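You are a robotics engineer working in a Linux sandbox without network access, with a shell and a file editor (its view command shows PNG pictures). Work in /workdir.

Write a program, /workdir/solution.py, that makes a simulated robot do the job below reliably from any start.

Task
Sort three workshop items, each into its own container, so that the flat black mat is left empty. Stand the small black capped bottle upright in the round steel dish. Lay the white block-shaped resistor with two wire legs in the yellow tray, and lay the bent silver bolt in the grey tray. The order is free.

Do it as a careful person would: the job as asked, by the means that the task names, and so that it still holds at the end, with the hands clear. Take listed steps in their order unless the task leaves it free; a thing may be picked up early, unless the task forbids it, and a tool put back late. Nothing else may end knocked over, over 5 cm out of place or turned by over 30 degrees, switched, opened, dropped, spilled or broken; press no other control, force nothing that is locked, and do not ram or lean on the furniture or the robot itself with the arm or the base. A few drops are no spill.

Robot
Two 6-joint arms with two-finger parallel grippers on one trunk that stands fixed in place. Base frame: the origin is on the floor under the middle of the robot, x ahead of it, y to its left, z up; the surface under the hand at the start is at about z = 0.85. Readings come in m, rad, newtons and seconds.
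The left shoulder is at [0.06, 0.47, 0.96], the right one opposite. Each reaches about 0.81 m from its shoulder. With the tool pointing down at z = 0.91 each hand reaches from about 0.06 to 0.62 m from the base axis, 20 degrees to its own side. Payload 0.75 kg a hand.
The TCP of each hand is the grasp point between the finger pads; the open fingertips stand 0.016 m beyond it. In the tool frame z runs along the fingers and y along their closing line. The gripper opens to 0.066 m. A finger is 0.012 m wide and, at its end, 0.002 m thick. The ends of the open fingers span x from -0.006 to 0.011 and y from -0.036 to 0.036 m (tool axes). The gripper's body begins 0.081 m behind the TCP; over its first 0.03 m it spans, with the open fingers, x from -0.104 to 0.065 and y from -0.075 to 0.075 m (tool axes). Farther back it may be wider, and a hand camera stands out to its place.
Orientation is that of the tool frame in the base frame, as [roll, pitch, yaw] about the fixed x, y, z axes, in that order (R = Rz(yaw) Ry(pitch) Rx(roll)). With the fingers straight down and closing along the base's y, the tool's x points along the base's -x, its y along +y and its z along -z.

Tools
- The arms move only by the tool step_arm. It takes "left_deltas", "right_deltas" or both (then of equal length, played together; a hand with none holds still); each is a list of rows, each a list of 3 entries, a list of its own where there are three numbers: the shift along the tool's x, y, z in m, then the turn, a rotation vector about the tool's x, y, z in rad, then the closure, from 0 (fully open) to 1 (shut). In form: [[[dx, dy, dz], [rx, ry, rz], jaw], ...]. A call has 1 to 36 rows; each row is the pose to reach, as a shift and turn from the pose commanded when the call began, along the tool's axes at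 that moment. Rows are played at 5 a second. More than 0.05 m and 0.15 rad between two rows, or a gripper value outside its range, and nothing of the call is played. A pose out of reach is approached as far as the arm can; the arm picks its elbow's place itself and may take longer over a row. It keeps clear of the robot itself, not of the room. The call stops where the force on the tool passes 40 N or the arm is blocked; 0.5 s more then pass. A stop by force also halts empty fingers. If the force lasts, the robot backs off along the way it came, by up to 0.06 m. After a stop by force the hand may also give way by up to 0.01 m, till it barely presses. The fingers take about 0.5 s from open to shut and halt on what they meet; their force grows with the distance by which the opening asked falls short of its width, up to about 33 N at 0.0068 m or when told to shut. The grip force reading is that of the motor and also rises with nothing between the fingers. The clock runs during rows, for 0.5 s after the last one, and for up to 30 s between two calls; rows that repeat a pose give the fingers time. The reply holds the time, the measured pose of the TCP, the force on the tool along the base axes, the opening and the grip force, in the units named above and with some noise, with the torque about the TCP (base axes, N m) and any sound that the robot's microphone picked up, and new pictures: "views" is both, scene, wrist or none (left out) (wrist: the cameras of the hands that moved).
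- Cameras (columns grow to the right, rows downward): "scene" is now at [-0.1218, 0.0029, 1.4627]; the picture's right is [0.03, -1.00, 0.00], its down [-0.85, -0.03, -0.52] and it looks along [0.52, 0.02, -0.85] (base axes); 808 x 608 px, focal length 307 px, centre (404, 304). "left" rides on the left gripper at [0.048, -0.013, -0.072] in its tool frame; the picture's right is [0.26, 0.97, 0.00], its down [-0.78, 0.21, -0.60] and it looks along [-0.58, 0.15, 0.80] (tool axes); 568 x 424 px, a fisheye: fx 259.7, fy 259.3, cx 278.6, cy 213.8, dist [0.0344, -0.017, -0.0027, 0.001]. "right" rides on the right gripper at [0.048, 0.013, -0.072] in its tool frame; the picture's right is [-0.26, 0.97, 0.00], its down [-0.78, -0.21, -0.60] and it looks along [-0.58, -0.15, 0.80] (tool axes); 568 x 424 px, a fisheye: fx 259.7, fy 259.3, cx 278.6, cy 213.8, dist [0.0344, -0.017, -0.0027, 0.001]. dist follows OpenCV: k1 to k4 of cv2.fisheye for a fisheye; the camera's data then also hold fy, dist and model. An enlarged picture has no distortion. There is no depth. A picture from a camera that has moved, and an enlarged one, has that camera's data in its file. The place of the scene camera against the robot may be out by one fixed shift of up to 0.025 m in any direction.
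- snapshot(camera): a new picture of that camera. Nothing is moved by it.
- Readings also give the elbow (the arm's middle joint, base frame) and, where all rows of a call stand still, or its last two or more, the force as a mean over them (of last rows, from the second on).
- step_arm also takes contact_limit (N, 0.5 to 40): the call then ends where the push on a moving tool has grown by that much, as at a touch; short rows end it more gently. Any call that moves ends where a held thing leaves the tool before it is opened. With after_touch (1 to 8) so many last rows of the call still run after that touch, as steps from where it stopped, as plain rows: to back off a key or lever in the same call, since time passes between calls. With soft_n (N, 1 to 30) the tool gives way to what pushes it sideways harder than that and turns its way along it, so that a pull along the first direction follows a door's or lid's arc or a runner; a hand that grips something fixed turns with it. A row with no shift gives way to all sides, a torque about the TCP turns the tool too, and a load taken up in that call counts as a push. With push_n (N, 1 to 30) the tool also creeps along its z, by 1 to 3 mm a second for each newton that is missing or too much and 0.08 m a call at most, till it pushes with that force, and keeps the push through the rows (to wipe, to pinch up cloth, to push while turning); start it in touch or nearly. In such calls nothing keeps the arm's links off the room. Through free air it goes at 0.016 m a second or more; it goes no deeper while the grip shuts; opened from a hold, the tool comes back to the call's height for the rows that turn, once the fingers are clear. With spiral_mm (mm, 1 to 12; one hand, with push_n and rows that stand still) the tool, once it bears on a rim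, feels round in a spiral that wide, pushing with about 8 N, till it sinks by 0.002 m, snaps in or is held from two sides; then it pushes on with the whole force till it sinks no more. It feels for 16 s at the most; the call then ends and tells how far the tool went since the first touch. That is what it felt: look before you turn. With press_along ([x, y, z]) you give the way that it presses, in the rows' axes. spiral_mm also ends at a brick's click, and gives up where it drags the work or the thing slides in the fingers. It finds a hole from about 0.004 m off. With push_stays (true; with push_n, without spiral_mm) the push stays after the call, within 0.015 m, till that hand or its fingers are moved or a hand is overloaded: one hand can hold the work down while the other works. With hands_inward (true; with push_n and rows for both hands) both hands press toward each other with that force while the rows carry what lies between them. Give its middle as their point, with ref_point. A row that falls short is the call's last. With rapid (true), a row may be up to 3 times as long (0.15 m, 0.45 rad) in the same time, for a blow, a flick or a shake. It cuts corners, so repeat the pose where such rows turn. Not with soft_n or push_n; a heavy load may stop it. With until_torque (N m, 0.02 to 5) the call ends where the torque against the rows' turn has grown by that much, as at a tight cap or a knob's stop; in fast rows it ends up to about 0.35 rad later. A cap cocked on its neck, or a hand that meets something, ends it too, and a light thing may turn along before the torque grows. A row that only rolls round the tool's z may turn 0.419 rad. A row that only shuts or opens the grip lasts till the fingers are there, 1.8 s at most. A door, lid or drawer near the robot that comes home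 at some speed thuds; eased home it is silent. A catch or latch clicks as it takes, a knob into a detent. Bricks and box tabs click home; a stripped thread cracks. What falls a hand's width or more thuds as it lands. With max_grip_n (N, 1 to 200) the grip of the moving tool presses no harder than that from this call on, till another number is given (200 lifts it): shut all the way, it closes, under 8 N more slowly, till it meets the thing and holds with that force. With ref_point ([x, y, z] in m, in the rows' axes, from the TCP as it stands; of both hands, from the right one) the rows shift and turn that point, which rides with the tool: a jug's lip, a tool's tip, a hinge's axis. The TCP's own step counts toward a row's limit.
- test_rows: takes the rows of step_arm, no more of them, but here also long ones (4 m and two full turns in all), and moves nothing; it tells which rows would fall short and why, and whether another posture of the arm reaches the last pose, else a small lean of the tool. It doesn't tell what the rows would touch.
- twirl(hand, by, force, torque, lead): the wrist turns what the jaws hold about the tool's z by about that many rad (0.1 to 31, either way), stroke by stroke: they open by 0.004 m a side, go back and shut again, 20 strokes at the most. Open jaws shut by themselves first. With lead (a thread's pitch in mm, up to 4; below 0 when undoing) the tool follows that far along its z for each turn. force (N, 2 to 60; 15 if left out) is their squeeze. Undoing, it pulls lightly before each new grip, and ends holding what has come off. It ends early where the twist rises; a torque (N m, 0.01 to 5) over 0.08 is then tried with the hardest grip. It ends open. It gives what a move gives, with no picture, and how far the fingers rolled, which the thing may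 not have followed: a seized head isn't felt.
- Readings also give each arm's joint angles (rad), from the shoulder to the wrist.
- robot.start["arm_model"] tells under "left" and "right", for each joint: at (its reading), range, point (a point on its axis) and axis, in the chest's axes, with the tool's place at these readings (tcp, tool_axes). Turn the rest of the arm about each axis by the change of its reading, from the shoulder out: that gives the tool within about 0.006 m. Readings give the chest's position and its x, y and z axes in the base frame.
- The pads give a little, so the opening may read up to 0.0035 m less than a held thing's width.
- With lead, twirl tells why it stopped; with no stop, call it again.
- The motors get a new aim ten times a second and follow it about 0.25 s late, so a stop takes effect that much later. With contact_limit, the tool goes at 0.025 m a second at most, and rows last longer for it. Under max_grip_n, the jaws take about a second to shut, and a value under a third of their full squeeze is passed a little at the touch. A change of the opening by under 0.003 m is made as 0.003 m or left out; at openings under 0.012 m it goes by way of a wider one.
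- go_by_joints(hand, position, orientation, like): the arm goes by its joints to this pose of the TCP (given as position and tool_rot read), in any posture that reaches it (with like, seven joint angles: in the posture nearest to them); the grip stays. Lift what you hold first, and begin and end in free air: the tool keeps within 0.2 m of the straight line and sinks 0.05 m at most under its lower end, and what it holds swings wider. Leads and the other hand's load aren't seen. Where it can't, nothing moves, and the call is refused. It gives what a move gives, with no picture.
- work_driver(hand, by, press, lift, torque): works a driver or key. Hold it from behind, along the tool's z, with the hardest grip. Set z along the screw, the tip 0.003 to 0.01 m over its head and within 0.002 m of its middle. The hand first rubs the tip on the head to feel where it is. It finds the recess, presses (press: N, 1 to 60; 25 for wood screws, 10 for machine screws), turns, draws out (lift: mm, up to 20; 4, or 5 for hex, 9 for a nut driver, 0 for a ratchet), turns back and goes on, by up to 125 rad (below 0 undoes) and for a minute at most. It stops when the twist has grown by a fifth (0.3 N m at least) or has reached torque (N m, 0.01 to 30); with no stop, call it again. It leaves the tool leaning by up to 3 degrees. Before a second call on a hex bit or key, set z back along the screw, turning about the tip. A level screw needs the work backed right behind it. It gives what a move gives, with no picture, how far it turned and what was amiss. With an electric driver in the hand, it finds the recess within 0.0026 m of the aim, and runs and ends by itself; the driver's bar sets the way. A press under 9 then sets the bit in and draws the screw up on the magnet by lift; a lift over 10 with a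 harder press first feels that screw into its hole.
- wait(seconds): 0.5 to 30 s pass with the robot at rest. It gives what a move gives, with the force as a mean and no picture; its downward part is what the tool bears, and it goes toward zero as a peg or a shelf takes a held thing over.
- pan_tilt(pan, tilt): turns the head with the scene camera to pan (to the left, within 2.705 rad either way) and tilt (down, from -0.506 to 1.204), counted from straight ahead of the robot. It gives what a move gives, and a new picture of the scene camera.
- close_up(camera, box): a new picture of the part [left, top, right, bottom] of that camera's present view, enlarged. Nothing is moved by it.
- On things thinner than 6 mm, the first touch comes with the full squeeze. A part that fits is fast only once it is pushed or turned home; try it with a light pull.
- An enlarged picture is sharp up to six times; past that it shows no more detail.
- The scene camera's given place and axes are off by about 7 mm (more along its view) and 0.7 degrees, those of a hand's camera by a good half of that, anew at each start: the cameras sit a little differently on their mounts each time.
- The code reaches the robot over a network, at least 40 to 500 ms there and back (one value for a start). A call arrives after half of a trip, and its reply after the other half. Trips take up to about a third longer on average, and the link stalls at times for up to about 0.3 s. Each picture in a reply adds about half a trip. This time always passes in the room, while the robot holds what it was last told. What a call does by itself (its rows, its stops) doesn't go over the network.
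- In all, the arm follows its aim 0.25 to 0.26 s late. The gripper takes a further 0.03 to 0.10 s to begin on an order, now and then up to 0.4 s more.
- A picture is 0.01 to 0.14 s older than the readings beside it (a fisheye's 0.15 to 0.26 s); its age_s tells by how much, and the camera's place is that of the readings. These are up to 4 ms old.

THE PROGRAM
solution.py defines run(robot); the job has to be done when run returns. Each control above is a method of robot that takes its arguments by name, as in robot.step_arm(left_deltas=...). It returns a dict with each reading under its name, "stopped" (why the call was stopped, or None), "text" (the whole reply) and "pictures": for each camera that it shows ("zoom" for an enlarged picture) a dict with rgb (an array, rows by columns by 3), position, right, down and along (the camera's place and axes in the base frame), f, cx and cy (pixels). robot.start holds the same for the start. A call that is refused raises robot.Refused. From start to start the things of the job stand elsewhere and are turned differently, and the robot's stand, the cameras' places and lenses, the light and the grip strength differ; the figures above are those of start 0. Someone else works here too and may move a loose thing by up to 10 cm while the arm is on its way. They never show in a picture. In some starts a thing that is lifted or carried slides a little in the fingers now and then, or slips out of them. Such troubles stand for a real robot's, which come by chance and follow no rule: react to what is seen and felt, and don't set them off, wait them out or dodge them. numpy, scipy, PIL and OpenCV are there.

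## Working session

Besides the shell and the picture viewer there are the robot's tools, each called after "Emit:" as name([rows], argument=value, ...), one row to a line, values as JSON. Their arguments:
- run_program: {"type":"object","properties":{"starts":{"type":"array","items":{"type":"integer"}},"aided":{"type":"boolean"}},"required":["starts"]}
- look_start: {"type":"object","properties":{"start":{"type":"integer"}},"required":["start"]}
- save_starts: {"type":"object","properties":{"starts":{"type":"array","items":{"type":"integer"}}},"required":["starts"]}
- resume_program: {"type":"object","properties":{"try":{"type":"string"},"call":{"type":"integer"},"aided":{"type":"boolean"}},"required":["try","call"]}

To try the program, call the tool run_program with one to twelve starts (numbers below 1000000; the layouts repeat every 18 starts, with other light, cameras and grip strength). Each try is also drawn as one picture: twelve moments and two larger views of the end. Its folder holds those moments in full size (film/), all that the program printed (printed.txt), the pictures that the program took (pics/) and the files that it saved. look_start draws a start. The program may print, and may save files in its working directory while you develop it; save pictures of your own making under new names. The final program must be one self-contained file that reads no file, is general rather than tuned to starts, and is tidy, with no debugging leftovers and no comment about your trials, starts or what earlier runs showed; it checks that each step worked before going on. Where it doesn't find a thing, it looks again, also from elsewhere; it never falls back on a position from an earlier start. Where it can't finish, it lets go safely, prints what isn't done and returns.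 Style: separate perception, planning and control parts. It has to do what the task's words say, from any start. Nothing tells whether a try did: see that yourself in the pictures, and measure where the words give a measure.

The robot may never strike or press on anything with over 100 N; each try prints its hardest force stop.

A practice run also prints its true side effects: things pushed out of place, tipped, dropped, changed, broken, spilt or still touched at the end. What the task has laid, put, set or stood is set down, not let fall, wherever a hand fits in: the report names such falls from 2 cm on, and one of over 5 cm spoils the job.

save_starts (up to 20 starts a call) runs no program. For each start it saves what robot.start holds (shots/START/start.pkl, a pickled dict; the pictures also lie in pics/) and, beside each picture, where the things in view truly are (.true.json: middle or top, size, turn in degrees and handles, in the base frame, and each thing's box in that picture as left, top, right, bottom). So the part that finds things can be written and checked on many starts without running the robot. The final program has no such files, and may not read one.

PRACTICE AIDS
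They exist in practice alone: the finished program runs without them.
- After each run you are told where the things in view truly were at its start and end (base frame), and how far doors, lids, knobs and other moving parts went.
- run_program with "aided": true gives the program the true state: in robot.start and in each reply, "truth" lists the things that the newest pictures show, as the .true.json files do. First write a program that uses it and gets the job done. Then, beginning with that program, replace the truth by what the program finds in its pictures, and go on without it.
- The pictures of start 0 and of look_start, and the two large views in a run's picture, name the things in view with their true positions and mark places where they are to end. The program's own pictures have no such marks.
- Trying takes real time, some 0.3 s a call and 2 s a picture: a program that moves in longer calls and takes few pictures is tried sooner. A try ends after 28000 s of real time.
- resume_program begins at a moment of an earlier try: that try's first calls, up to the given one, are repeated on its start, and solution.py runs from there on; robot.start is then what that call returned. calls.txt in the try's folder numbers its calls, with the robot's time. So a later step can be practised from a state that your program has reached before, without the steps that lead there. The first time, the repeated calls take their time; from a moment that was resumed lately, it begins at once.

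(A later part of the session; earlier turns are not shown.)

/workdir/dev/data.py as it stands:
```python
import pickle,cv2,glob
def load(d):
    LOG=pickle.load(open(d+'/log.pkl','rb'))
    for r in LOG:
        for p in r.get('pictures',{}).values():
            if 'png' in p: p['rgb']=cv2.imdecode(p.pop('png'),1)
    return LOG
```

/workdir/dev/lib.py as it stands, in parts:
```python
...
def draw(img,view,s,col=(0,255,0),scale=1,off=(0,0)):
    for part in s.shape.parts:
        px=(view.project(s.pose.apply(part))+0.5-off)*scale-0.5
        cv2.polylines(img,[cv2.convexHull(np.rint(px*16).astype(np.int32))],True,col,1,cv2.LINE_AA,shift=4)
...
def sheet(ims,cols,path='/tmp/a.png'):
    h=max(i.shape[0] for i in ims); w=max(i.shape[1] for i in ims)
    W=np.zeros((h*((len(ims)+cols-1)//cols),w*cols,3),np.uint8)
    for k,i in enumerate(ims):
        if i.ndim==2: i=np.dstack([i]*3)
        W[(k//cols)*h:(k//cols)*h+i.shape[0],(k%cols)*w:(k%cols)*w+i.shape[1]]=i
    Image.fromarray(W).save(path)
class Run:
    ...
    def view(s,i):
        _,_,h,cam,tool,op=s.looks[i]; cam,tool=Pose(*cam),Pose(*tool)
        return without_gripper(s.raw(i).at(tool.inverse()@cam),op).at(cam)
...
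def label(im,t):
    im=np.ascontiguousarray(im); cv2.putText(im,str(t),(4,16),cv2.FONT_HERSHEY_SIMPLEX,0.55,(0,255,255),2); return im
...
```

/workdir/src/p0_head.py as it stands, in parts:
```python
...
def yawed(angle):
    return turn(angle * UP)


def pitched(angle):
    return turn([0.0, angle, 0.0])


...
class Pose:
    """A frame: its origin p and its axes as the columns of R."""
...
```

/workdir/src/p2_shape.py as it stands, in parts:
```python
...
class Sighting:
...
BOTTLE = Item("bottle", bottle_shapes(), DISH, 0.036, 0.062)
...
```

```bash
cd /workdir/dev; awk '/^\[36 /,/^\[53 /' ../runs/013_start7/dev.txt | cut -c1-200 | grep -v SCENE; cat > t41.py <<'EOF'
from lib import *
def trues(R): return {e[1]:e[2:] for e in R.EV if e[0]=='true'}
def tsight(t):
    c,axis,yaw,tilt=t; R=yawed(yaw)@pitched(tilt)
    return Sighting(BOTTLE.shapes[0],Pose(c-0.0295*axis,R),0)
def hand(R,i,size=(426,318)):
    v=R.view(i); im=v.rgb.copy(); t=trues(R).get(i)
    if t: draw(im,v,tsight(t),(0,255,0))
    return label(cv2.resize(im,size,interpolation=cv2.INTER_AREA),'%s %d'%(R.d.split('start')[-1],i))
if __name__=='__main__':
    ims=[]
    for st,a,b in (('7',37,50),('3',35,48)):
        R=Run(st); ii=[i for i in R.looks if a<=i<=b]; print(ii)
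        ims+=[hand(R,i,(500,373)) for i in (ii[0],ii[-2],ii[-1])]
    sheet(ims,3)
EOF
python t41.py
```

```text
[36 78s] TRUE 1 [403.8 321.1 850.2] y-127 tilt 90
[36 78s] PLAN bottle left cost 3.74 2.49 lean 61 roll 10 steel dish [342.  397.3 864. ] y-15 op 0.062 shapes 1 0 cpu 0.5
[37 100s]  move l tip [410.6 328.6 905.8] err [ 0.3 -0.3  0.7] 0.3deg F [ 3. -3.  7.] op 62.0 
[38 100s]  look l tip [412.  324.5 906.3] shift [ 1.2 -3.8 -0.4] 3.1deg bias [ 19.8 -11.8   0.3] [-1.9 -2.  -1.2]
[39 100s]  look l tip [412.  324.5 906.3] shift [-0.1 -0.  -0. ] 0.0deg bias [ 19.7 -11.8   0.2] [-1.9 -2.  -1.2]
[40 102s]  move l tip [410.6 328.6 906.5] err [-0.3 -0.4 -1.2] 0.6deg F [-9. 11.  2.] op 62.0 
[41 102s]  look l tip [410.5 328.4 905.2] shift [ 0.3  0.3 -0. ] 0.1deg bias [ 19.9 -11.5   0.2] [-1.8 -2.1 -1.1]
[42 104s]    truth steel parts dish [0.32, 0.398, 0.874] yaw 177.0 tilt 5 [0.845, 0.904]
[42 104s]  move l tip [410.6 328.6 891.8] err [ 2.8 -2.2  5.5] 1.1deg F [ 1. -5. 13.] op 61.2 
[43 104s]  look l tip [413.3 325.6 897.5] shift [-0.3 -0.6 -0.1] 0.1deg bias [ 19.7 -12.1   0.1] [-1.8 -2.1 -1.2]
[44 106s]    truth steel parts dish [0.32, 0.399, 0.872] yaw 177.0 tilt 1 [0.849, 0.895]
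[44 106s]  move l tip [410.6 328.6 897.3] err [1.3 0.3 2.3] 0.6deg F [ 9. -9. -1.] op 61.2 
[45 106s]  look l tip [412.1 329.1 899.8] shift [0.2 0.2 0.1] 0.1deg bias [ 19.9 -11.9   0.2] [-1.9 -2.  -1.2]
[46 108s]    truth steel parts dish [0.32, 0.4, 0.871] yaw 176.0 tilt 0 [0.85, 0.892]
[46 108s]  move l tip [410.6 328.6 915.4] err [-1.8  0.5 -4.3] 0.9deg F [ 2. -2. -8.] op 62.0 
[47 108s]  look l tip [408.9 329.9 911.3] shift [0.3 0.7 0.3] 0.1deg bias [ 20.1 -11.2   0.5] [-1.9 -2.1 -1.2]
[48 109s]  move l tip [408.9 329.9 910.7] err [ 0.2 -0.2 -0.3] 0.6deg F [-3.  5.  2.] op 62.0 
[48 109s]  lower  left -0.5
[49 111s]  grip l 0.0 -> 0.0 22.5 tip [409.  329.8 909.5]
[49 111s] TROUBLE the bottle is not in the fingers
[49 111s] TROUBLE the bottle is not in the fingers
[50 113s]  grip l 0.049 -> 48.8 0.0 tip [409.3 329.8 909.7]
[51 116s]  move l tip [409.3 329.8 969.2] err [-1.1 -0.3 -0.7] 0.2deg F [ 1.  2. -8.] op 48.8 
[52 122s]  move l tip [ 266.3  520.  1084. ] err [-1.6  0.4 -0.6] 0.5deg F [ 3. -1. -9.] op 48.8 
[56 123s] TRUE 1 [403.8 321.1 850.2] y-127 tilt 90
[56 123s] PLAN bottle left cost 3.74 2.49 lean 61 roll 10 steel dish [341.6 397.2 864. ] y-30 op 0.062 shapes 1 0 cpu 0.4
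[57 145s]  move l tip [410.6 328.6 905.8] err [-1.2 -0.2 -3.7] 0.7deg F [ 2. -2.  6.] op 62.0 
[58 145s]  look l tip [409.3 328.4 901.9] shift [ 0.1 -0.1 -0.1] 0.1deg bias [ 20.2 -11.2   0.4] [-1.9 -2.1 -1.3]
[59 145s]  look l tip [409.3 328.3 901.9] shift [-0. -0. -0.] 0.0deg bias [ 20.2 -11.2   0.4] [-1.9 -2.  -1.3]
[60 147s]    truth steel parts dish [0.32, 0.397, 0.876] yaw 178.0 tilt 8 [0.843, 0.91]
[60 147s]  move l tip [410.6 328.6 891.8] err [ 1.  -3.7  4.1] 1.1deg F [ 2. -8. 13.] op 61.2 
[61 147s]  look l tip [411.2 324.2 895.8] shift [-0.6 -0.6 -0.3] 0.1deg bias [ 19.6 -11.9   0.1] [-1.8 -2.  -1.2]
[62 148s]    truth steel parts dish [0.319, 0.399, 0.873] yaw 178.0 tilt 3 [0.847, 0.899]
[62 148s]  move l tip [410.6 328.6 895.6] err [ 0.2 -0.6  2.1] 0.9deg F [  6. -12.   1.] op 61.6 
[63 148s]  look l tip [411.2 328.  898.2] shift [0.2 0.2 0.5] 0.1deg bias [ 19.8 -11.7   0.6] [-1.9 -1.9 -1.2]
[64 151s]    truth steel parts dish [0.318, 0.4, 0.871] yaw 178.0 tilt 0 [0.85, 0.892]
[64 151s]  move l tip [410.6 328.6 915.4] err [-0.5  0.6 -4.7] 1.0deg F [ -1.   3. -10.] op 62.0 
[65 151s]  look l tip [410.5 329.9 910.7] shift [0.6 0.6 0.2] 0.2deg bias [ 20.4 -11.1   0.7] [-1.9 -2.1 -1.3]
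[65 151s]  lower  left -0.1
[66 153s]  grip l 0.0 -> 0.0 23.6 tip [411.  329.5 912.1]
[66 153s] TROUBLE the bottle is not in the fingers
[66 153s] TROUBLE the bottle is not in the fingers
[67 155s]  grip l 0.049 -> 48.8 0.0 tip [411.3 329.6 912.4]
[68 158s]  move l tip [411.3 329.6 972. ] err [ 0.   0.4 -0.2] 0.2deg F [-1.  2. -9.] op 48.8 
[69 164s]  move l tip [ 266.3  520.  1084. ] err [-2.   2.6 -0.8] 0.4deg F [ 0.  0. -9.] op 48.8 
[73 165s] TRUE 1 [403.8 321.1 850.2] y-127 tilt 90
[73 165s] PLAN bottle left cost 3.74 2.49 lean 61 roll 10 steel dish [340.4 397.1 864. ] y-30 op 0.062 shapes 1 0 cpu 0.4
[74 186s]  move l tip [410.6 328.6 905.8] err [-2.3 -0.4 -3.2] 0.5deg F [ 2. -3.  6.] op 62.0 
[75 186s]  look l tip [407.8 327.9 902.5] shift [-0.4 -0.3 -0.1] 0.1deg bias [ 20.  -11.4   0.7] [-1.9 -2.  -1.2]
[76 186s]  look l tip [407.8 328.  902.4] shift [-0.  0. -0.] 0.0deg bias [ 20.  -11.4   0.6] [-1.9 -2.  -1.2]
[77 189s]    truth steel parts dish [0.319, 0.395, 0.878] yaw 180.0 tilt 10 [0.841, 0.915]
[77 189s]  move l tip [410.6 328.6 891.8] err [ 0.1 -5.1  2.8] 1.0deg F [ 0. -5. 11.] op 61.6 
[78 189s]  look l tip [410.5 322.6 893.8] shift [-0.4 -0.7 -0.8] 0.2deg bias [ 19.6 -12.1  -0.2] [-1.7 -2.1 -1.2]
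[79 190s]    truth steel parts dish [0.318, 0.397, 0.876] yaw -180.0 tilt 7 [0.845, 0.907]
[79 190s]  move l tip [410.6 328.6 893.7] err [-0.3  0.5  0.5] 0.6deg F [  5. -10.  -1.] op 61.6 
[80 190s]  look l tip [410.5 329.4 894.8] shift [0.2 0.4 0.5] 0.1deg bias [ 19.8 -11.7   0.3] [-1.9 -2.1 -1.2]
[81 192s]    truth steel parts dish [0.317, 0.399, 0.871] yaw -179.0 tilt 0 [0.85, 0.892]
[81 192s]  move l tip [410.6 328.6 915.4] err [ 0.9  1.1 -0.9] 0.9deg F [ -1.   2. -10.] op 62.0 
[82 192s]  look l tip [411.6 330.3 914.9] shift [0.3 0.5 0.5] 0.1deg bias [ 20.1 -11.2   0.7] [-1.8 -2.1 -1.2]
[83 194s]  move l tip [411.6 330.3 911.9] err [-1.  1. -1.] 0.4deg F [ 1. -2.  6.] op 62.0 
[83 194s]  lower  left 0.0
[84 196s]  grip l 0.0 -> 0.0 25.7 tip [410.3 331.7 909.5]
[84 196s] TROUBLE the bottle is not in the fingers
[84 196s] TROUBLE the bottle is not in the fingers
[85 198s]  grip l 0.049 -> 49.1 0.1 tip [409.9 331.6 908.7]
[86 200s]  move l tip [409.9 331.6 968.3] err [ 0.8  0.1 -1.2] 0.3deg F [ -1.   2. -10.] op 49.1 
[87 207s]  move l tip [ 266.3  520.  1084. ] err [-1.3  0.8  0.3] 0.4deg F [ 1. -0. -9.] op 49.1 
[91 207s] TRUE 1 [403.8 321.1 850.2] y-127 tilt 90
[91 207s] PLAN bottle left cost 3.74 2.25 lean 61 roll 10 steel dish [338.7 396.8 864. ] y-30 op 0.062 shapes 1 0 cpu 0.4
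[92 228s]  move l tip [410.6 328.6 905.8] err [-0.7  2.5 -3.1] 0.8deg F [ 2. -3.  5.] op 62.4 
[93 228s]  look l tip [409.7 330.9 902.4] shift [-0.  -0.2 -0.1] 0.1deg bias [ 20.1 -11.4   0.6] [-1.9 -2.  -1.2]
[94 228s]  look l tip [409.7 331.  902.3] shift [-0.   0.  -0.1] 0.0deg bias [ 20.  -11.4   0.5] [-1.9 -2.  -1.2]
[95 231s]    truth steel parts dish [0.318, 0.397, 0.876] yaw -179.0 tilt 6 [0.844, 0.907]
[95 231s]  move l tip [410.6 328.6 891.8] err [ 1.1 -2.4  4.9] 0.8deg F [ 0. -4. 12.] op 62.0 
[96 231s]  look l tip [411.4 325.6 896.7] shift [-0.4 -0.5 -0.2] 0.1deg bias [ 19.7 -11.9   0.3] [-1.8 -2.1 -1.2]
[97 233s]    truth steel parts dish [0.317, 0.399, 0.871] yaw -179.0 tilt 0 [0.85, 0.892]
[97 233s]  move l tip [410.6 328.6 915.4] err [-0.3  1.9 -1.6] 0.6deg F [ -2.   3. -10.] op 62.4 
[98 233s]  look l tip [410.6 331.  914.1] shift [0.4 0.5 0.5] 0.1deg bias [ 20.1 -11.4   0.8] [-1.8 -2.1 -1.2]
[99 235s]  move l tip [410.6 331.  911.4] err [-0.4  1.7 -3.7] 0.3deg F [ 1. -3.  5.] op 62.4 
[99 235s]  lower  left -3.0
[100 237s]  grip l 0.0 -> 0.0 23.5 tip [409.8 333.7 907.2]
[100 237s] TROUBLE the bottle is not in the fingers
[100 237s] TROUBLE the bottle is not in the fingers
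[101 239s]  grip l 0.049 -> 49.1 0.0 tip [409.4 333.9 906.7]
[102 242s]  move l tip [409.4 333.9 966.2] err [-0.3 -0.5  0.3] 0.2deg F [-1.  2. -9.] op 49.1 
[103 248s]  move l tip [ 266.3  520.  1084. ] err [-1.4 -0.4  0.9] 0.3deg F [  2.  -2. -10.] op 49.1 
[107 248s] TRUE 1 [403.8 321.1 850.2] y-127 tilt 90
[107 248s] PLAN bottle left cost 3.74 2.25 lean 61 roll 10 steel dish [338.6 396.7 864. ] y-30 op 0.062 shapes 1 0 cpu 0.4
[108 269s]  move l tip [410.6 328.6 905.8] err [-0.9  1.2 -5. ] 0.6deg F [ 1. -4.  7.] op 62.4 
[109 269s]  look l tip [409.8 329.8 900.8] shift [ 0.3 -0.1 -0. ] 0.1deg bias [ 20.3 -11.5   0.8] [-2.  -2.  -1.2]
[110 269s]  look l tip [409.7 329.8 900.5] shift [-0.1 -0.  -0.3] 0.1deg bias [ 20.2 -11.5   0.5] [-2.  -2.  -1.2]
[111 271s]    truth steel parts dish [0.317, 0.396, 0.877] yaw -178.0 tilt 9 [0.843, 0.911]
[111 271s]  move l tip [410.6 328.6 891.8] err [ 0.7 -2.9  3.3] 0.9deg F [-0. -2. 10.] op 62.0 
[112 271s]  look l tip [411.  324.8 895.6] shift [-0.4 -0.8  0.4] 0.1deg bias [ 19.9 -12.3   0.9] [-2.  -2.1 -1.1]
[113 273s]  move l tip [410.6 328.6 895.5] err [-0.5 -0.4 -0.5] 0.3deg F [  6. -11.  -2.] op 62.0 
[114 273s]  look l tip [410.  328.7 894.4] shift [ 0.   0.5 -0.6] 0.1deg bias [ 19.8 -11.8   0.2] [-1.9 -2.1 -1.2]
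[115 275s]    truth steel parts dish [0.316, 0.399, 0.871] yaw -177.0 tilt 0 [0.85, 0.892]
[115 275s]  move l tip [410.6 328.6 915.4] err [ 1.4  1.2 -1.5] 0.5deg F [  0.   3. -10.] op 62.4 
[116 275s]  look l tip [412.2 330.2 914.4] shift [0.4 0.4 0.6] 0.1deg bias [ 20.2 -11.4   0.8] [-1.8 -2.1 -1.2]
[117 277s]  move l tip [412.2 330.2 911.6] err [-1.5 -0.1 -0.9] 0.5deg F [ 2. -2.  6.] op 62.4 
[117 277s]  lower  left -0.1
[118 279s]  grip l 0.0 -> 0.0 25.7 tip [410.1 330.7 909.2]
[118 279s] TROUBLE the bottle is not in the fingers
[118 279s] TROUBLE the bottle is not in the fingers
[119 280s]  grip l 0.049 -> 49.1 0.2 tip [409.8 330.8 908.5]
[120 283s]  move l tip [409.8 330.8 968.1] err [-0.1  0.9  0.4] 0.3deg F [ -0.   1. -10.] op 49.1 
[121 289s]  move l tip [ 266.3  520.  1084. ] err [-1.2 -0.7 -0.7] 0.4deg F [ 2. -2. -9.] op 49.1 
[125 290s] TRUE 1 [403.8 321.1 850.2] y-127 tilt 90
[125 290s] PLAN bottle left cost 3.74 2.26 lean 61 roll 10 steel dish [337.4 396.3 864. ] y0 op 0.062 shapes 1 0 cpu 0.4
[126 311s]  move l tip [410.6 328.6 905.8] err [-0.5  3.1 -1.7] 1.1deg F [ 3. -3.  7.] op 62.0 
[127 311s]  look l tip [409.9 331.9 903.8] shift [ 0.   0.1 -0.2] 0.1deg bias [ 20.2 -11.3   0.5] [-1.8 -2.1 -1.2]
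[128 311s]  look l tip [409.8 331.9 903.7] shift [-0.1 -0.  -0.1] 0.0deg bias [ 20.1 -11.3   0.5] [-1.8 -2.  -1.2]
[129 314s]    truth steel parts dish [0.316, 0.394, 0.878] yaw -176.0 tilt 11 [0.843, 0.914]
[129 314s]  move l tip [410.6 328.6 891.8] err [ 1.2 -1.4  1.4] 0.5deg F [ 2. -4. 10.] op 61.6 
[130 314s]  look l tip [411.6 326.5 892.8] shift [-0.3 -0.6 -0.5] 0.1deg bias [ 19.9 -11.9   0. ] [-1.8 -1.9 -1.1]
[131 316s]    truth steel parts dish [0.317, 0.398, 0.871] yaw -178.0 tilt 0 [0.85, 0.892]
[131 316s]  move l tip [410.6 328.6 915.4] err [ 1.1  1.  -2. ] 0.2deg F [ -1.   2. -10.] op 62.0 
[132 316s]  look l tip [412.  330.4 914.3] shift [0.3 0.7 0.9] 0.2deg bias [ 20.2 -11.1   0.9] [-1.9 -2.1 -1.2]
[133 318s]  move l tip [412.  330.4 911.6] err [ 0.   2.3 -2. ] 0.6deg F [ 1. -3.  6.] op 62.0 
[133 318s]  lower  left -1.3
[134 319s]  grip l 0.0 -> 0.0 25.6 tip [411.6 333.1 909.1]
[134 319s] TROUBLE the bottle is not in the fingers
[134 319s] TROUBLE the bottle is not in the fingers
[135 321s]  grip l 0.049 -> 49.1 0.1 tip [411.3 333.5 908.2]
[136 324s]  move l tip [411.3 333.5 967.7] err [-0.8 -0.4  0.9] 0.2deg F [  0.   2. -10.] op 49.1 
[137 330s]  move l tip [ 266.3  520.  1084. ] err [-0.7 -0.3  0. ] 0.4deg F [ 2. -0. -9.] op 49.1 
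[141 331s] TRUE 1 [403.8 321.1 850.2] y-127 tilt 90
[141 331s] PLAN bottle left cost 3.74 2.49 lean 61 roll 10 steel dish [338.8 395.9 864. ] y-30 op 0.062 shapes 1 0 cpu 0.5
[142 352s]  move l tip [410.6 328.6 905.8] err [-1.8  2.4 -2.3] 0.9deg F [ 3. -3.  5.] op 62.4 
[143 352s]  look l tip [408.5 330.9 902.8] shift [-0.1 -0.2 -0.7] 0.1deg bias [ 20.  -11.2   0.3] [-2.  -2.  -1.3]
[144 352s]  look l tip [408.4 330.9 902.7] shift [-0.1 -0.  -0.1] 0.1deg bias [ 20.  -11.3   0.2] [-1.9 -2.1 -1.3]
[145 355s]    truth steel parts dish [0.317, 0.394, 0.877] yaw -177.0 tilt 9 [0.844, 0.911]
[145 355s]  move l tip [410.6 328.6 891.8] err [ 0.9 -1.1  2.1] 0.9deg F [-0. -2. 10.] op 62.0 
[146 355s]  look l tip [411.5 326.8 893.7] shift [-0.2 -0.6 -0.3] 0.2deg bias [ 19.8 -11.9  -0.2] [-1.8 -2.1 -1.2]
[147 357s]    truth steel parts dish [0.316, 0.398, 0.871] yaw -178.0 tilt 0 [0.85, 0.892]
[147 357s]  move l tip [410.6 328.6 915.4] err [ 0.9  0.4 -1.5] 0.6deg F [ -2.   2. -10.] op 62.4 
[148 357s]  look l tip [411.8 329.8 914.9] shift [0.4 0.7 1. ] 0.1deg bias [ 20.2 -11.2   0.9] [-1.8 -2.  -1.2]
[149 359s]  move l tip [411.8 329.8 911.9] err [-0.7  1.1 -3.1] 0.7deg F [ 3. -4.  5.] op 62.4 
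[149 359s]  lower  left -2.0
[150 360s]  grip l 0.0 -> 0.0 26.0 tip [410.9 331.5 908. ]
[150 360s] TROUBLE the bottle is not in the fingers
[150 360s] TROUBLE the bottle is not in the fingers
[151 362s]  grip l 0.049 -> 49.1 0.1 tip [410.6 331.9 907.6]
[152 365s]  move l tip [410.6 331.9 967.1] err [ 0.   0.2 -0.6] 0.3deg F [-1.  2. -9.] op 49.1 
[153 371s]  move l tip [ 266.3  520.  1084. ] err [-2.2  0.9  2.2] 0.2deg F [ 2. -1. -8.] op 49.1 
[157 372s] TRUE 1 [403.8 321.1 850.2] y-127 tilt 90
[157 372s] PLAN bottle left cost 3.74 2.49 lean 61 roll 10 steel dish [338.3 395.9 864. ] y-15 op 0.062 shapes 1 0 cpu 0.4
[158 393s]  move l tip [410.6 328.6 905.8] err [-2.3  0.7 -3. ] 0.3deg F [ 2. -3.  6.] op 62.0 
[159 393s]  look l tip [408.  328.9 902.2] shift [-0.1 -0.4 -0.7] 0.1deg bias [ 20.1 -11.5   0.2] [-1.9 -2.1 -1.2]
[160 393s]  look l tip [408.  329.  902.1] shift [-0.   0.  -0.1] 0.0deg bias [ 20.  -11.5   0.1] [-1.9 -2.1 -1.2]
[161 396s]    truth steel parts dish [0.316, 0.394, 0.878] yaw -176.0 tilt 10 [0.844, 0.912]
[161 396s]  move l tip [410.6 328.6 891.8] err [-1.4 -1.6  0.8] 0.8deg F [-6.  2.  9.] op 62.0 
[162 396s]  look l tip [408.9 326.6 892.7] shift [-0.3 -0.3 -0. ] 0.1deg bias [ 19.7 -11.8   0. ] [-1.8 -2.1 -1.3]
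[163 398s]    truth steel parts dish [0.317, 0.397, 0.871] yaw -177.0 tilt 0 [0.85, 0.892]
[163 398s]  move l tip [410.6 328.6 915.4] err [ 1.2 -0.7 -1.6] 0.3deg F [-2.  2. -9.] op 62.0 
[164 398s]  look l tip [411.9 328.3 914.6] shift [0.2 0.4 0.8] 0.1deg bias [ 20.  -11.4   0.8] [-1.8 -2.1 -1.2]
[165 399s]  move l tip [411.9 328.3 911.6] err [ 0.9 -0.9 -1.4] 0.6deg F [ 1. -4.  5.] op 62.0 
[165 399s]  lower  left -0.5
[166 401s]  grip l 0.0 -> 0.0 25.5 tip [412.5 327.9 909.1]
[166 401s] TROUBLE the bottle is not in the fingers
[166 401s] TROUBLE the bottle is not in the fingers
[167 404s]  grip l 0.049 -> 49.1 0.0 tip [412.5 328.  909. ]
[168 407s]  move l tip [412.5 328.  968.5] err [ 0.4  0.2 -0.7] 0.2deg F [ 0.  3. -9.] op 49.1 
[169 413s]  move l tip [ 266.3  520.  1084. ] err [-1.1 -0.2  0.6] 0.4deg F [  2.  -2. -10.] op 49.1 
[173 414s] TRUE 1 [403.8 321.1 850.2] y-127 tilt 90
[173 414s] PLAN bottle left cost 3.74 2.31 lean 61 roll 10 steel dish [338.5 394.9 864. ] y-75 op 0.062 shapes 1 0 cpu 0.3
[174 434s]  move l tip [410.6 328.6 905.8] err [ 0.4  0.6 -1. ] 0.6deg F [ 2. -3.  5.] op 62.4 
[175 434s]  look l tip [411.2 329.4 904.4] shift [ 0.3  0.2 -0.4] 0.2deg bias [ 20.2 -11.2   0.5] [-1.9 -2.  -1.2]
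[176 434s]  look l tip [411.1 329.3 904.2] shift [-0.1 -0.1 -0.2] 0.1deg bias [ 20.1 -11.3   0.3] [-1.9 -2.  -1.2]
[177 437s]    truth steel parts dish [0.317, 0.394, 0.876] yaw -176.0 tilt 7 [0.845, 0.907]
[177 437s]  move l tip [410.6 328.6 891.8] err [ 1.9 -1.7  3.5] 0.5deg F [ 3. -6. 10.] op 62.0 
< truncated lines 172-399 >
....8] err [-0.4  0.8 -1.9] 0.4deg F [ 3. -3.  6.] op 62.4 
[370 917s]  look l tip [410.1 328.8 903.2] shift [-0.  -0.6 -0.7] 0.1deg bias [ 20.1 -11.6   0.2] [-1.9 -2.1 -1.3]
[371 917s]  look l tip [410.1 328.9 903.2] shift [-0.   0.1  0. ] 0.1deg bias [ 20.1 -11.5   0.2] [-1.9 -2.  -1.3]
[372 920s]    truth steel parts dish [0.314, 0.392, 0.876] yaw -172.0 tilt 7 [0.845, 0.907]
[372 920s]  move l tip [410.6 328.6 891.8] err [ 0.3 -1.7  2.7] 0.6deg F [ 2. -4. 10.] op 62.0 
[373 920s]  look l tip [410.9 326.5 894.5] shift [-0.1 -0.3 -0.1] 0.0deg bias [ 20.  -11.8   0.1] [-1.9 -2.  -1.3]
[374 922s]    truth steel parts dish [0.315, 0.395, 0.871] yaw -173.0 tilt 0 [0.85, 0.892]
[374 922s]  move l tip [410.6 328.6 915.4] err [ 0.9  0.3 -2.1] 0.3deg F [ -1.   2. -10.] op 62.4 
[375 922s]  look l tip [411.6 329.3 914. ] shift [0.2 0.4 0.8] 0.1deg bias [ 20.1 -11.3   0.8] [-1.8 -2.1 -1.3]
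[376 923s]  move l tip [411.6 329.3 911.5] err [-0.3  0.9 -1.2] 0.3deg F [ 1. -3.  5.] op 62.4 
[376 923s]  lower  left -0.6
[377 925s]  grip l 0.0 -> 0.0 18.6 tip [411.1 331.  908.7]
[377 925s] TROUBLE the bottle is not in the fingers
[377 925s] TROUBLE the bottle is not in the fingers
[378 927s]  grip l 0.049 -> 48.8 0.0 tip [411.2 331.3 908.1]
[379 930s]  move l tip [411.2 331.3 967.6] err [-0.3 -0.6  0.1] 0.4deg F [ -0.   1. -10.] op 48.8 
[380 936s]  move l tip [ 266.3  520.  1084. ] err [-1.6 -0.9  0.6] 0.3deg F [ 1. -1. -9.] op 48.8 
[384 937s] TRUE 1 [403.8 321.1 850.2] y-127 tilt 90
[384 937s] PLAN bottle left cost 3.74 2.49 lean 61 roll 10 steel dish [336.5 392.4 864. ] y-30 op 0.062 shapes 1 0 cpu 0.4
[385 957s]  move l tip [410.6 328.6 905.8] err [-0.1  1.6 -2.3] 0.3deg F [ 2. -3.  6.] op 62.0 
[386 957s]  look l tip [410.4 330.1 903.1] shift [ 0.  -0.  -0.3] 0.2deg bias [ 20.2 -11.4   0.5] [-1.8 -2.1 -1.2]
[387 957s]  look l tip [410.4 330.3 903.1] shift [ 0.   0.2 -0.1] 0.1deg bias [ 20.2 -11.2   0.5] [-1.8 -2.  -1.2]
[388 960s]    truth steel parts dish [0.314, 0.391, 0.877] yaw -172.0 tilt 8 [0.844, 0.91]
[388 960s]  move l tip [410.6 328.6 891.8] err [-0.  -1.   1.8] 0.3deg F [ 1. -3. 10.] op 61.6 
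[389 960s]  look l tip [410.1 326.9 893.3] shift [-0.5 -0.6 -0.4] 0.1deg bias [ 19.7 -11.9   0.1] [-1.7 -2.1 -1.1]
[390 962s]    truth steel parts dish [0.315, 0.395, 0.871] yaw -172.0 tilt 0 [0.85, 0.892]
[390 962s]  move l tip [410.6 328.6 915.4] err [-0.2 -0.3 -1.6] 0.5deg F [ -1.   2. -10.] op 62.0 
[391 962s]  look l tip [410.7 328.9 914.4] shift [0.4 0.6 0.7] 0.1deg bias [ 20.1 -11.2   0.7] [-1.8 -2.1 -1.1]
[392 964s]  move l tip [410.7 328.9 911.6] err [-0.5  1.2 -0.8] 0.7deg F [ 1. -5.  6.] op 62.0 
[392 964s]  lower  left -0.0
[393 966s]  grip l 0.0 -> 0.0 24.3 tip [410.  330.5 910.3]
[393 966s] TROUBLE the bottle is not in the fingers
[393 966s] TROUBLE the bottle is not in the fingers
[394 967s]  grip l 0.049 -> 48.8 0.2 tip [410.2 331.4 909.9]
[395 970s]  move l tip [410.2 331.4 969.4] err [-1.2  0.3  0.4] 0.3deg F [  1.   2. -10.] op 48.8 
[396 976s]  move l tip [ 266.3  520.  1084. ] err [-0.1  1.4  0.1] 0.4deg F [ 2. -0. -9.] op 48.8 
[400 977s] TRUE 1 [403.8 321.1 850.2] y-127 tilt 90
[400 977s] PLAN bottle left cost 3.74 2.52 lean 61 roll 10 steel dish [336.3 392.4 864. ] y-60 op 0.062 shapes 1 0 cpu 0.4
[401 997s]  move l tip [410.6 328.6 905.8] err [ 0.2  1.  -2.5] 0.6deg F [ 2. -2.  5.] op 62.0 
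[402 997s]  look l tip [410.7 329.3 903.1] shift [ 0.1 -0.3 -0.1] 0.2deg bias [ 20.1 -11.5   0.7] [-1.8 -2.  -1.3]
[403 997s]  look l tip [410.5 329.4 902.7] shift [-0.2  0.2 -0.4] 0.2deg bias [ 19.9 -11.4   0.3] [-1.9 -2.1 -1.2]
[404 1000s]    truth steel parts dish [0.315, 0.393, 0.875] yaw -172.0 tilt 6 [0.847, 0.903]
[404 1000s]  move l tip [410.6 328.6 891.8] err [ 1.  -1.5  3.6] 0.8deg F [ 0. -5. 12.] op 61.6 
[405 1000s]  look l tip [411.6 326.3 895.4] shift [-0.2 -0.7 -0.1] 0.1deg bias [ 19.7 -12.    0.2] [-1.8 -2.  -1.2]
[406 1002s]    truth steel parts dish [0.315, 0.395, 0.871] yaw -173.0 tilt 0 [0.85, 0.892]
[406 1002s]  move l tip [410.6 328.6 915.4] err [ 0.3 -0.7 -0.7] 0.1deg F [ -0.   1. -10.] op 62.0 
[407 1002s]  look l tip [411.  328.6 915.3] shift [0.2 0.8 0.7] 0.0deg bias [ 19.9 -11.3   0.8] [-1.8 -2.1 -1.2]
[408 1003s]  move l tip [411.  328.6 912.3] err [-0.3  0.  -2.5] 0.4deg F [ 2. -4.  5.] op 62.0 
[408 1003s]  lower  left -1.1
[409 1005s]  grip l 0.0 -> 0.0 24.3 tip [410.1 329.1 909.3]
[409 1005s] TROUBLE the bottle is not in the fingers
[409 1005s] TROUBLE the bottle is not in the fingers
[410 1007s]  grip l 0.049 -> 49.1 0.0 tip [409.9 329.3 908.6]
[411 1010s]  move l tip [409.9 329.3 968.1] err [-0.2  0.3 -0.3] 0.3deg F [ -2.   2. -10.] op 49.1 
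[412 1016s]  move l tip [ 266.3  520.  1084. ] err [-2.4  0.3  0.5] 0.3deg F [ -0.   0. -10.] op 49.1 
[416 1017s] TRUE 1 [403.8 321.1 850.2] y-127 tilt 90
[416 1017s] PLAN bottle left cost 3.74 2.49 lean 61 roll 10 steel dish [336.8 392.3 864. ] y-30 op 0.062 shapes 1 0 cpu 0.4
[417 1038s]  move l tip [410.6 328.6 905.8] err [-1.5  0.2 -3.4] 0.7deg F [ 2. -4.  7.] op 62.0 
[418 1038s]  look l tip [409.  328.9 901.8] shift [ 0.1 -0.  -0.6] 0.1deg bias [ 20.  -11.3   0.3] [-1.9 -2.  -1.2]
[419 1038s]  look l tip [409.  329.  901.6] shift [-0.   0.1 -0.2] 0.0deg bias [ 20.  -11.2   0.1] [-1.9 -2.  -1.2]
[420 1040s]    truth steel parts dish [0.314, 0.392, 0.876] yaw -172.0 tilt 6 [0.845, 0.906]
[420 1040s]  move l tip [410.6 328.6 891.8] err [ 0.5 -1.6  3.1] 0.8deg F [ 2. -4. 10.] op 62.0 
[421 1040s]  look l tip [410.8 326.2 894.9] shift [-0.4 -0.6 -0.2] 0.1deg bias [ 19.6 -11.8  -0.1] [-1.8 -2.  -1.1]
[422 1042s]    truth steel parts dish [0.315, 0.395, 0.871] yaw -173.0 tilt 0 [0.85, 0.892]
[422 1042s]  move l tip [410.6 328.6 915.4] err [ 0.6 -2.  -1.8] 0.4deg F [ -1.   1. -10.] op 62.0 
[423 1042s]  look l tip [411.7 326.9 914.3] shift [0.5 0.5 0.8] 0.1deg bias [ 20.  -11.4   0.7] [-1.8 -2.1 -1.2]
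[424 1044s]  move l tip [411.7 326.9 911.6] err [-0.4  1.4 -4.5] 0.5deg F [ 2. -5.  5.] op 62.0 
[424 1044s]  lower  left -3.8
[425 1046s]  grip l 0.0 -> 0.0 25.8 tip [410.8 328.7 906.5]
[425 1046s] TROUBLE the bottle is not in the fingers
[425 1046s] TROUBLE the bottle is not in the fingers
[426 1048s]  grip l 0.049 -> 49.1 0.0 tip [410.9 328.8 906.4]
[427 1051s]  move l tip [410.9 328.8 965.9] err [-0.2  0.3  1. ] 0.1deg F [-1.  3. -9.] op 49.1 
[428 1057s]  move l tip [ 266.3  520.  1084. ] err [ 0.4 -0.2 -0.9] 0.4deg F [ 2. -1. -8.] op 49.1 
[432 1057s] TRUE 1 [403.8 321.1 850.2] y-127 tilt 90
[432 1057s] PLAN bottle left cost 3.74 2.49 lean 61 roll 10 steel dish [337.  392.1 864. ] y-15 op 0.062 shapes 1 0 cpu 0.4
[433 1078s]  move l tip [410.6 328.6 905.8] err [-0.9  1.2 -1.9] 0.5deg F [ 2. -4.  6.] op 62.0 
[434 1078s]  look l tip [409.9 330.  903.5] shift [ 0.4  0.2 -0.4] 0.1deg bias [ 20.4 -11.2   0.3] [-1.9 -2.1 -1.3]
[435 1078s]  look l tip [409.8 330.1 903.6] shift [-0.   0.1  0. ] 0.1deg bias [ 20.3 -11.1   0.4] [-1.9 -2.  -1.3]
[436 1080s]    truth steel parts dish [0.315, 0.392, 0.876] yaw -172.0 tilt 8 [0.844, 0.908]
[436 1080s]  move l tip [410.6 328.6 891.8] err [ 0.7 -0.9  2.3] 0.4deg F [ 2. -6. 10.] op 62.0 
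[437 1080s]  look l tip [410.7 326.9 893.8] shift [-0.6 -0.7 -0.4] 0.2deg bias [ 19.8 -11.9  -0. ] [-1.8 -2.1 -1.1]
[438 1083s]    truth steel parts dish [0.315, 0.395, 0.871] yaw -172.0 tilt 0 [0.85, 0.892]
[438 1083s]  move l tip [410.6 328.6 915.4] err [ 0.1  0.1 -0.7] 0.5deg F [ -1.   3. -10.] op 62.0 
[439 1083s]  look l tip [410.9 329.3 915.3] shift [0.3 0.5 0.8] 0.1deg bias [ 20.1 -11.3   0.8] [-1.8 -2.1 -1.2]
[440 1084s]  move l tip [410.9 329.3 912.3] err [-0.2  1.8 -2.1] 0.4deg F [-1. -1.  5.] op 62.0 
[440 1084s]  lower  left -0.5
[441 1086s]  grip l 0.0 -> 0.0 25.9 tip [410.6 331.3 909.5]
[441 1086s] TROUBLE the bottle is not in the fingers
[441 1086s] TROUBLE the bottle is not in the fingers
[442 1088s]  grip l 0.049 -> 49.1 0.0 tip [410.5 331.8 908.7]
[443 1091s]  move l tip [410.5 331.8 968.3] err [-0.7  0.  -0.4] 0.2deg F [-0.  1. -9.] op 49.1 
[444 1097s]  move l tip [ 266.3  520.  1084. ] err [-1.   0.4  0.3] 0.3deg F [  2.  -0. -10.] op 49.1 
[448 1098s] TRUE 1 [403.8 321.1 850.2] y-127 tilt 90
[448 1098s] PLAN bottle left cost 3.74 2.49 lean 61 roll 10 steel dish [336.7 392.2 864. ] y-30 op 0.062 shapes 1 0 cpu 0.4
[449 1118s]  move l tip [410.6 328.6 905.8] err [-0.9  1.2 -3. ] 0.7deg F [ 2. -3.  5.] op 62.0 
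[450 1118s]  look l tip [409.7 329.9 902.5] shift [ 0.2 -0.  -0.3] 0.2deg bias [ 20.2 -11.3   0.5] [-1.9 -2.  -1.3]
[451 1118s]  look l tip [409.7 329.9 902.4] shift [-0.   0.1 -0.1] 0.0deg bias [ 20.2 -11.2   0.4] [-1.9 -2.  -1.3]
[452 1121s]    truth steel parts dish [0.314, 0.391, 0.876] yaw -172.0 tilt 8 [0.844, 0.909]
[452 1121s]  move l tip [410.6 328.6 891.8] err [-0.1 -1.6  2.3] 0.7deg F [ 2. -4. 10.] op 62.0 
[453 1121s]  look l tip [410.4 326.  894. ] shift [-0.3 -0.8 -0.2] 0.1deg bias [ 19.9 -12.1   0.1] [-1.8 -2.  -1.2]
[454 1123s]    truth steel parts dish [0.315, 0.395, 0.871] yaw -172.0 tilt 0 [0.85, 0.892]
[454 1123s]  move l tip [410.6 328.6 915.4] err [-0.5  0.8 -1.4] 0.4deg F [ -1.   3. -11.] op 62.0 
[455 1123s]  look l tip [410.4 330.  914.4] shift [0.3 0.6 0.6] 0.2deg bias [ 20.3 -11.5   0.7] [-1.7 -2.1 -1.2]
[456 1125s]  move l tip [410.4 330.  911.6] err [ 0.3 -0.2 -1.7] 0.2deg F [ 1. -3.  6.] op 62.0 
[456 1125s]  lower  left -0.9
[457 1126s]  grip l 0.0 -> 0.0 25.6 tip [410.5 330.2 909.6]
[457 1126s] TROUBLE the bottle is not in the fingers
[457 1126s] TROUBLE the bottle is not in the fingers
[458 1128s]  grip l 0.049 -> 48.8 0.0 tip [410.1 330.5 909. ]
[459 1131s]  move l tip [410.1 330.5 968.6] err [ 1.  -0.3 -0. ] 0.2deg F [ -0.   3. -10.] op 48.8 
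[460 1137s]  move l tip [ 266.3  520.  1084. ] err [-1.   0.1  0.9] 0.3deg F [ 3. -1. -7.] op 48.8 
[464 1138s] TRUE 1 [403.8 321.1 850.2] y-127 tilt 90
[464 1138s] PLAN bottle left cost 3.74 2.49 lean 61 roll 10 steel dish [336.5 392.1 864. ] y-30 op 0.062 shapes 1 0 cpu 0.3
[465 1158s]  move l tip [410.6 328.6 905.8] err [ 0.2  2.7 -2.1] 0.7deg F [ 2. -2.  6.] op 62.0 
[466 1158s]  look l tip [410.8 331.5 903.4] shift [ 0.1  0.1 -0.3] 0.2deg bias [ 20.4 -11.3   0.4] [-1.9 -2.  -1.3]
[467 1158s]  look l tip [410.6 331.6 903.5] shift [-0.1  0.1  0.1] 0.1deg bias [ 20.2 -11.2   0.5] [-1.9 -2.  -1.3]
[468 1160s]    truth steel parts dish [0.315, 0.391, 0.877] yaw -172.0 tilt 9 [0.843, 0.911]
[468 1160s]  move l tip [410.6 328.6 891.8] err [-0.6 -1.4  1. ] 0.6deg F [ 1. -3.  7.] op 61.6 
[469 1160s]  look l tip [409.6 326.6 892.6] shift [-0.4 -0.6 -0.3] 0.1deg bias [ 19.9 -11.7   0.2] [-1.8 -2.  -1.2]
[470 1162s]    truth steel parts dish [0.315, 0.395, 0.871] yaw -172.0 tilt 0 [0.85, 0.892]
[470 1162s]  move l tip [410.6 328.6 915.4] err [-0.7 -0.3 -0.4] 0.1deg F [-1.  1. -9.] op 62.0 
[471 1162s]  look l tip [410.1 328.6 915.6] shift [0.2 0.3 0.6] 0.1deg bias [ 20.1 -11.4   0.7] [-1.8 -2.1 -1.2]
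[472 1164s]  move l tip [410.1 328.6 912.6] err [-0.1  1.4 -1.1] 0.5deg F [-0. -2.  5.] op 62.0 
[473 1165s]  move l tip [409.9 330.1 910.7] err [-0.1  0.2 -0.1] 0.2deg F [-0.  0.  5.] op 62.0 
[473 1165s]  lower  left -0.2
[474 1167s]  grip l 0.0 -> 0.0 22.7 tip [409.8 330.7 909.8]
[474 1167s] TROUBLE the bottle is not in the fingers
[474 1167s] TROUBLE the bottle is not in the fingers
[475 1169s]  grip l 0.049 -> 49.1 0.0 tip [409.6 330.8 909.6]
[476 1172s]  move l tip [409.6 330.8 969.2] err [-0.5 -0.3  0.2] 0.3deg F [ -1.   2. -10.] op 49.1 
[477 1178s]  move l tip [ 266.3  520.  1084. ] err [-1.1  0.7  0.7] 0.3deg F [ 1. -0. -6.] op 49.1 
[481 1179s] TRUE 1 [403.8 321.1 850.2] y-127 tilt 90
[481 1179s] PLAN bottle left cost 3.74 2.49 lean 61 roll 10 steel dish [336.4 392.2 864. ] y-30 op 0.062 shapes 1 0 cpu 0.3
[482 1198s]  move l tip [410.6 328.6 905.8] err [ 1.2  1.  -2.6] 0.7deg F [ 3. -4.  5.] op 62.4 
[483 1198s]  look l tip [411.7 329.7 902.7] shift [ 0.1  0.  -0.5] 0.2deg bias [ 20.1 -11.4   0.3] [-1.9 -2.1 -1.3]
[484 1198s]  look l tip [411.5 329.8 902.6] shift [-0.1  0.1 -0.1] 0.0deg bias [ 20.  -11.3   0.2] [-1.9 -2.1 -1.3]
[485 1201s]    truth steel parts dish [0.315, 0.392, 0.875] yaw -172.0 tilt 6 [0.846, 0.904]
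[485 1201s]  move l tip [410.6 328.6 891.8] err [ 0.7 -1.7  3.5] 0.9deg F [ 3. -5. 11.] op 62.0 
[486 1201s]  look l tip [411.2 326.  895.1] shift [-0.2 -0.8 -0.3] 0.1deg bias [ 19.8 -12.1  -0.1] [-1.8 -2.1 -1.2]
[487 1203s]    truth steel parts dish [0.315, 0.395, 0.871] yaw -172.0 tilt 0 [0.85, 0.892]
[487 1203s]  move l tip [410.6 328.6 915.4] err [ 0.4  0.4 -2.1] 0.5deg F [  1.   1. -10.] op 62.4 
[488 1203s]  look l tip [411.2 329.8 914.2] shift [0.2 0.9 1.1] 0.0deg bias [ 20.  -11.3   1.1] [-1.8 -2.1 -1.2]
[489 1205s]  move l tip [411.2 329.8 911.5] err [-0.4  0.6 -2.9] 0.4deg F [ 2. -4.  6.] op 62.4 
[489 1205s]  lower  left -2.1
[490 1206s]  grip l 0.0 -> 0.0 25.9 tip [410.4 330.9 908. ]
[490 1206s] TROUBLE the bottle is not in the fingers
[490 1206s] TROUBLE the bottle is not in the fingers
[491 1208s]  grip l 0.049 -> 48.8 0.0 tip [410.3 331.1 907.5]
[492 1211s]  move l tip [410.3 331.1 967. ] err [-0.7  0.8 -0.5] 0.3deg F [ 2. -2. -9.] op 48.8 
[493 1217s]  move l tip [ 266.3  520.  1084. ] err [-1.2  0.7  0.1] 0.5deg F [  2.  -1. -10.] op 48.8 
[497 1218s] TRUE 1 [403.8 321.1 850.2] y-127 tilt 90
[497 1218s] PLAN bottle left cost 3.74 2.49 lean 61 roll 10 steel dish [336.9 392.1 864. ] y-30 op 0.062 shapes 1 0 cpu 0.3
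[498 1237s]  move l tip [410.6 328.6 905.8] err [-0.5  1.1 -1.8] 0.6deg F [ 2. -2.  6.] op 62.0 
[499 1237s]  look l tip [410.1 329.6 903.2] shift [ 0.2 -0.2 -0.7] 0.1deg bias [ 20.2 -11.4   0.3] [-1.9 -2.1 -1.2]
[500 1237s]  look l tip [410.  329.5 903.1] shift [-0.1 -0.1 -0.1] 0.0deg bias [ 20.1 -11.5   0.2] [-1.8 -2.1 -1.2]
[501 1239s]    truth steel parts dish [0.315, 0.392, 0.876] yaw -172.0 tilt 7 [0.845, 0.907]
[501 1239s]  move l tip [410.6 328.6 891.8] err [ 0.4 -1.5  2.4] 0.6deg F [ 4. -6. 11.] op 61.6 
[502 1239s]  look l tip [410.6 326.6 894.4] shift [-0.5 -0.3  0.1] 0.1deg bias [ 19.7 -11.8   0.4] [-1.8 -2.  -1.1]
[503 1242s]    truth steel parts dish [0.315, 0.395, 0.871] yaw -173.0 tilt 0 [0.85, 0.892]
[503 1242s]  move l tip [410.6 328.6 915.4] err [-0.9  0.7 -2. ] 0.4deg F [-1.  0. -8.] op 62.0 
[504 1242s]  look l tip [410.1 329.9 913.9] shift [0.5 0.6 0.6] 0.1deg bias [ 20.2 -11.2   1. ] [-1.9 -2.  -1.2]
[505 1243s]  move l tip [410.1 329.9 911.4] err [-1.   1.6 -2.4] 0.5deg F [ 1. -3.  5.] op 62.0 
[505 1243s]  lower  left -1.8
[506 1245s]  grip l 0.0 -> 0.0 24.8 tip [408.7 331.8 908.5]
[506 1245s] TROUBLE the bottle is not in the fingers
[506 1245s] TROUBLE the bottle is not in the fingers
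[507 1247s]  grip l 0.049 -> 49.1 0.1 tip [408.7 332.1 907.3]
[508 1250s]  move l tip [408.7 332.1 966.8] err [ 0.1 -0.2 -0.2] 0.2deg F [-1.  1. -9.] op 49.1 
[509 1256s]  move l tip [ 266.3  520.  1084. ] err [-1.4 -0.4  0.6] 0.2deg F [ 1. -1. -9.] op 49.1 
[513 1257s] TRUE 1 [403.8 321.1 850.2] y-127 tilt 90
[38, 39, 41, 43, 45, 47]
[36, 37, 39, 41, 43]
```

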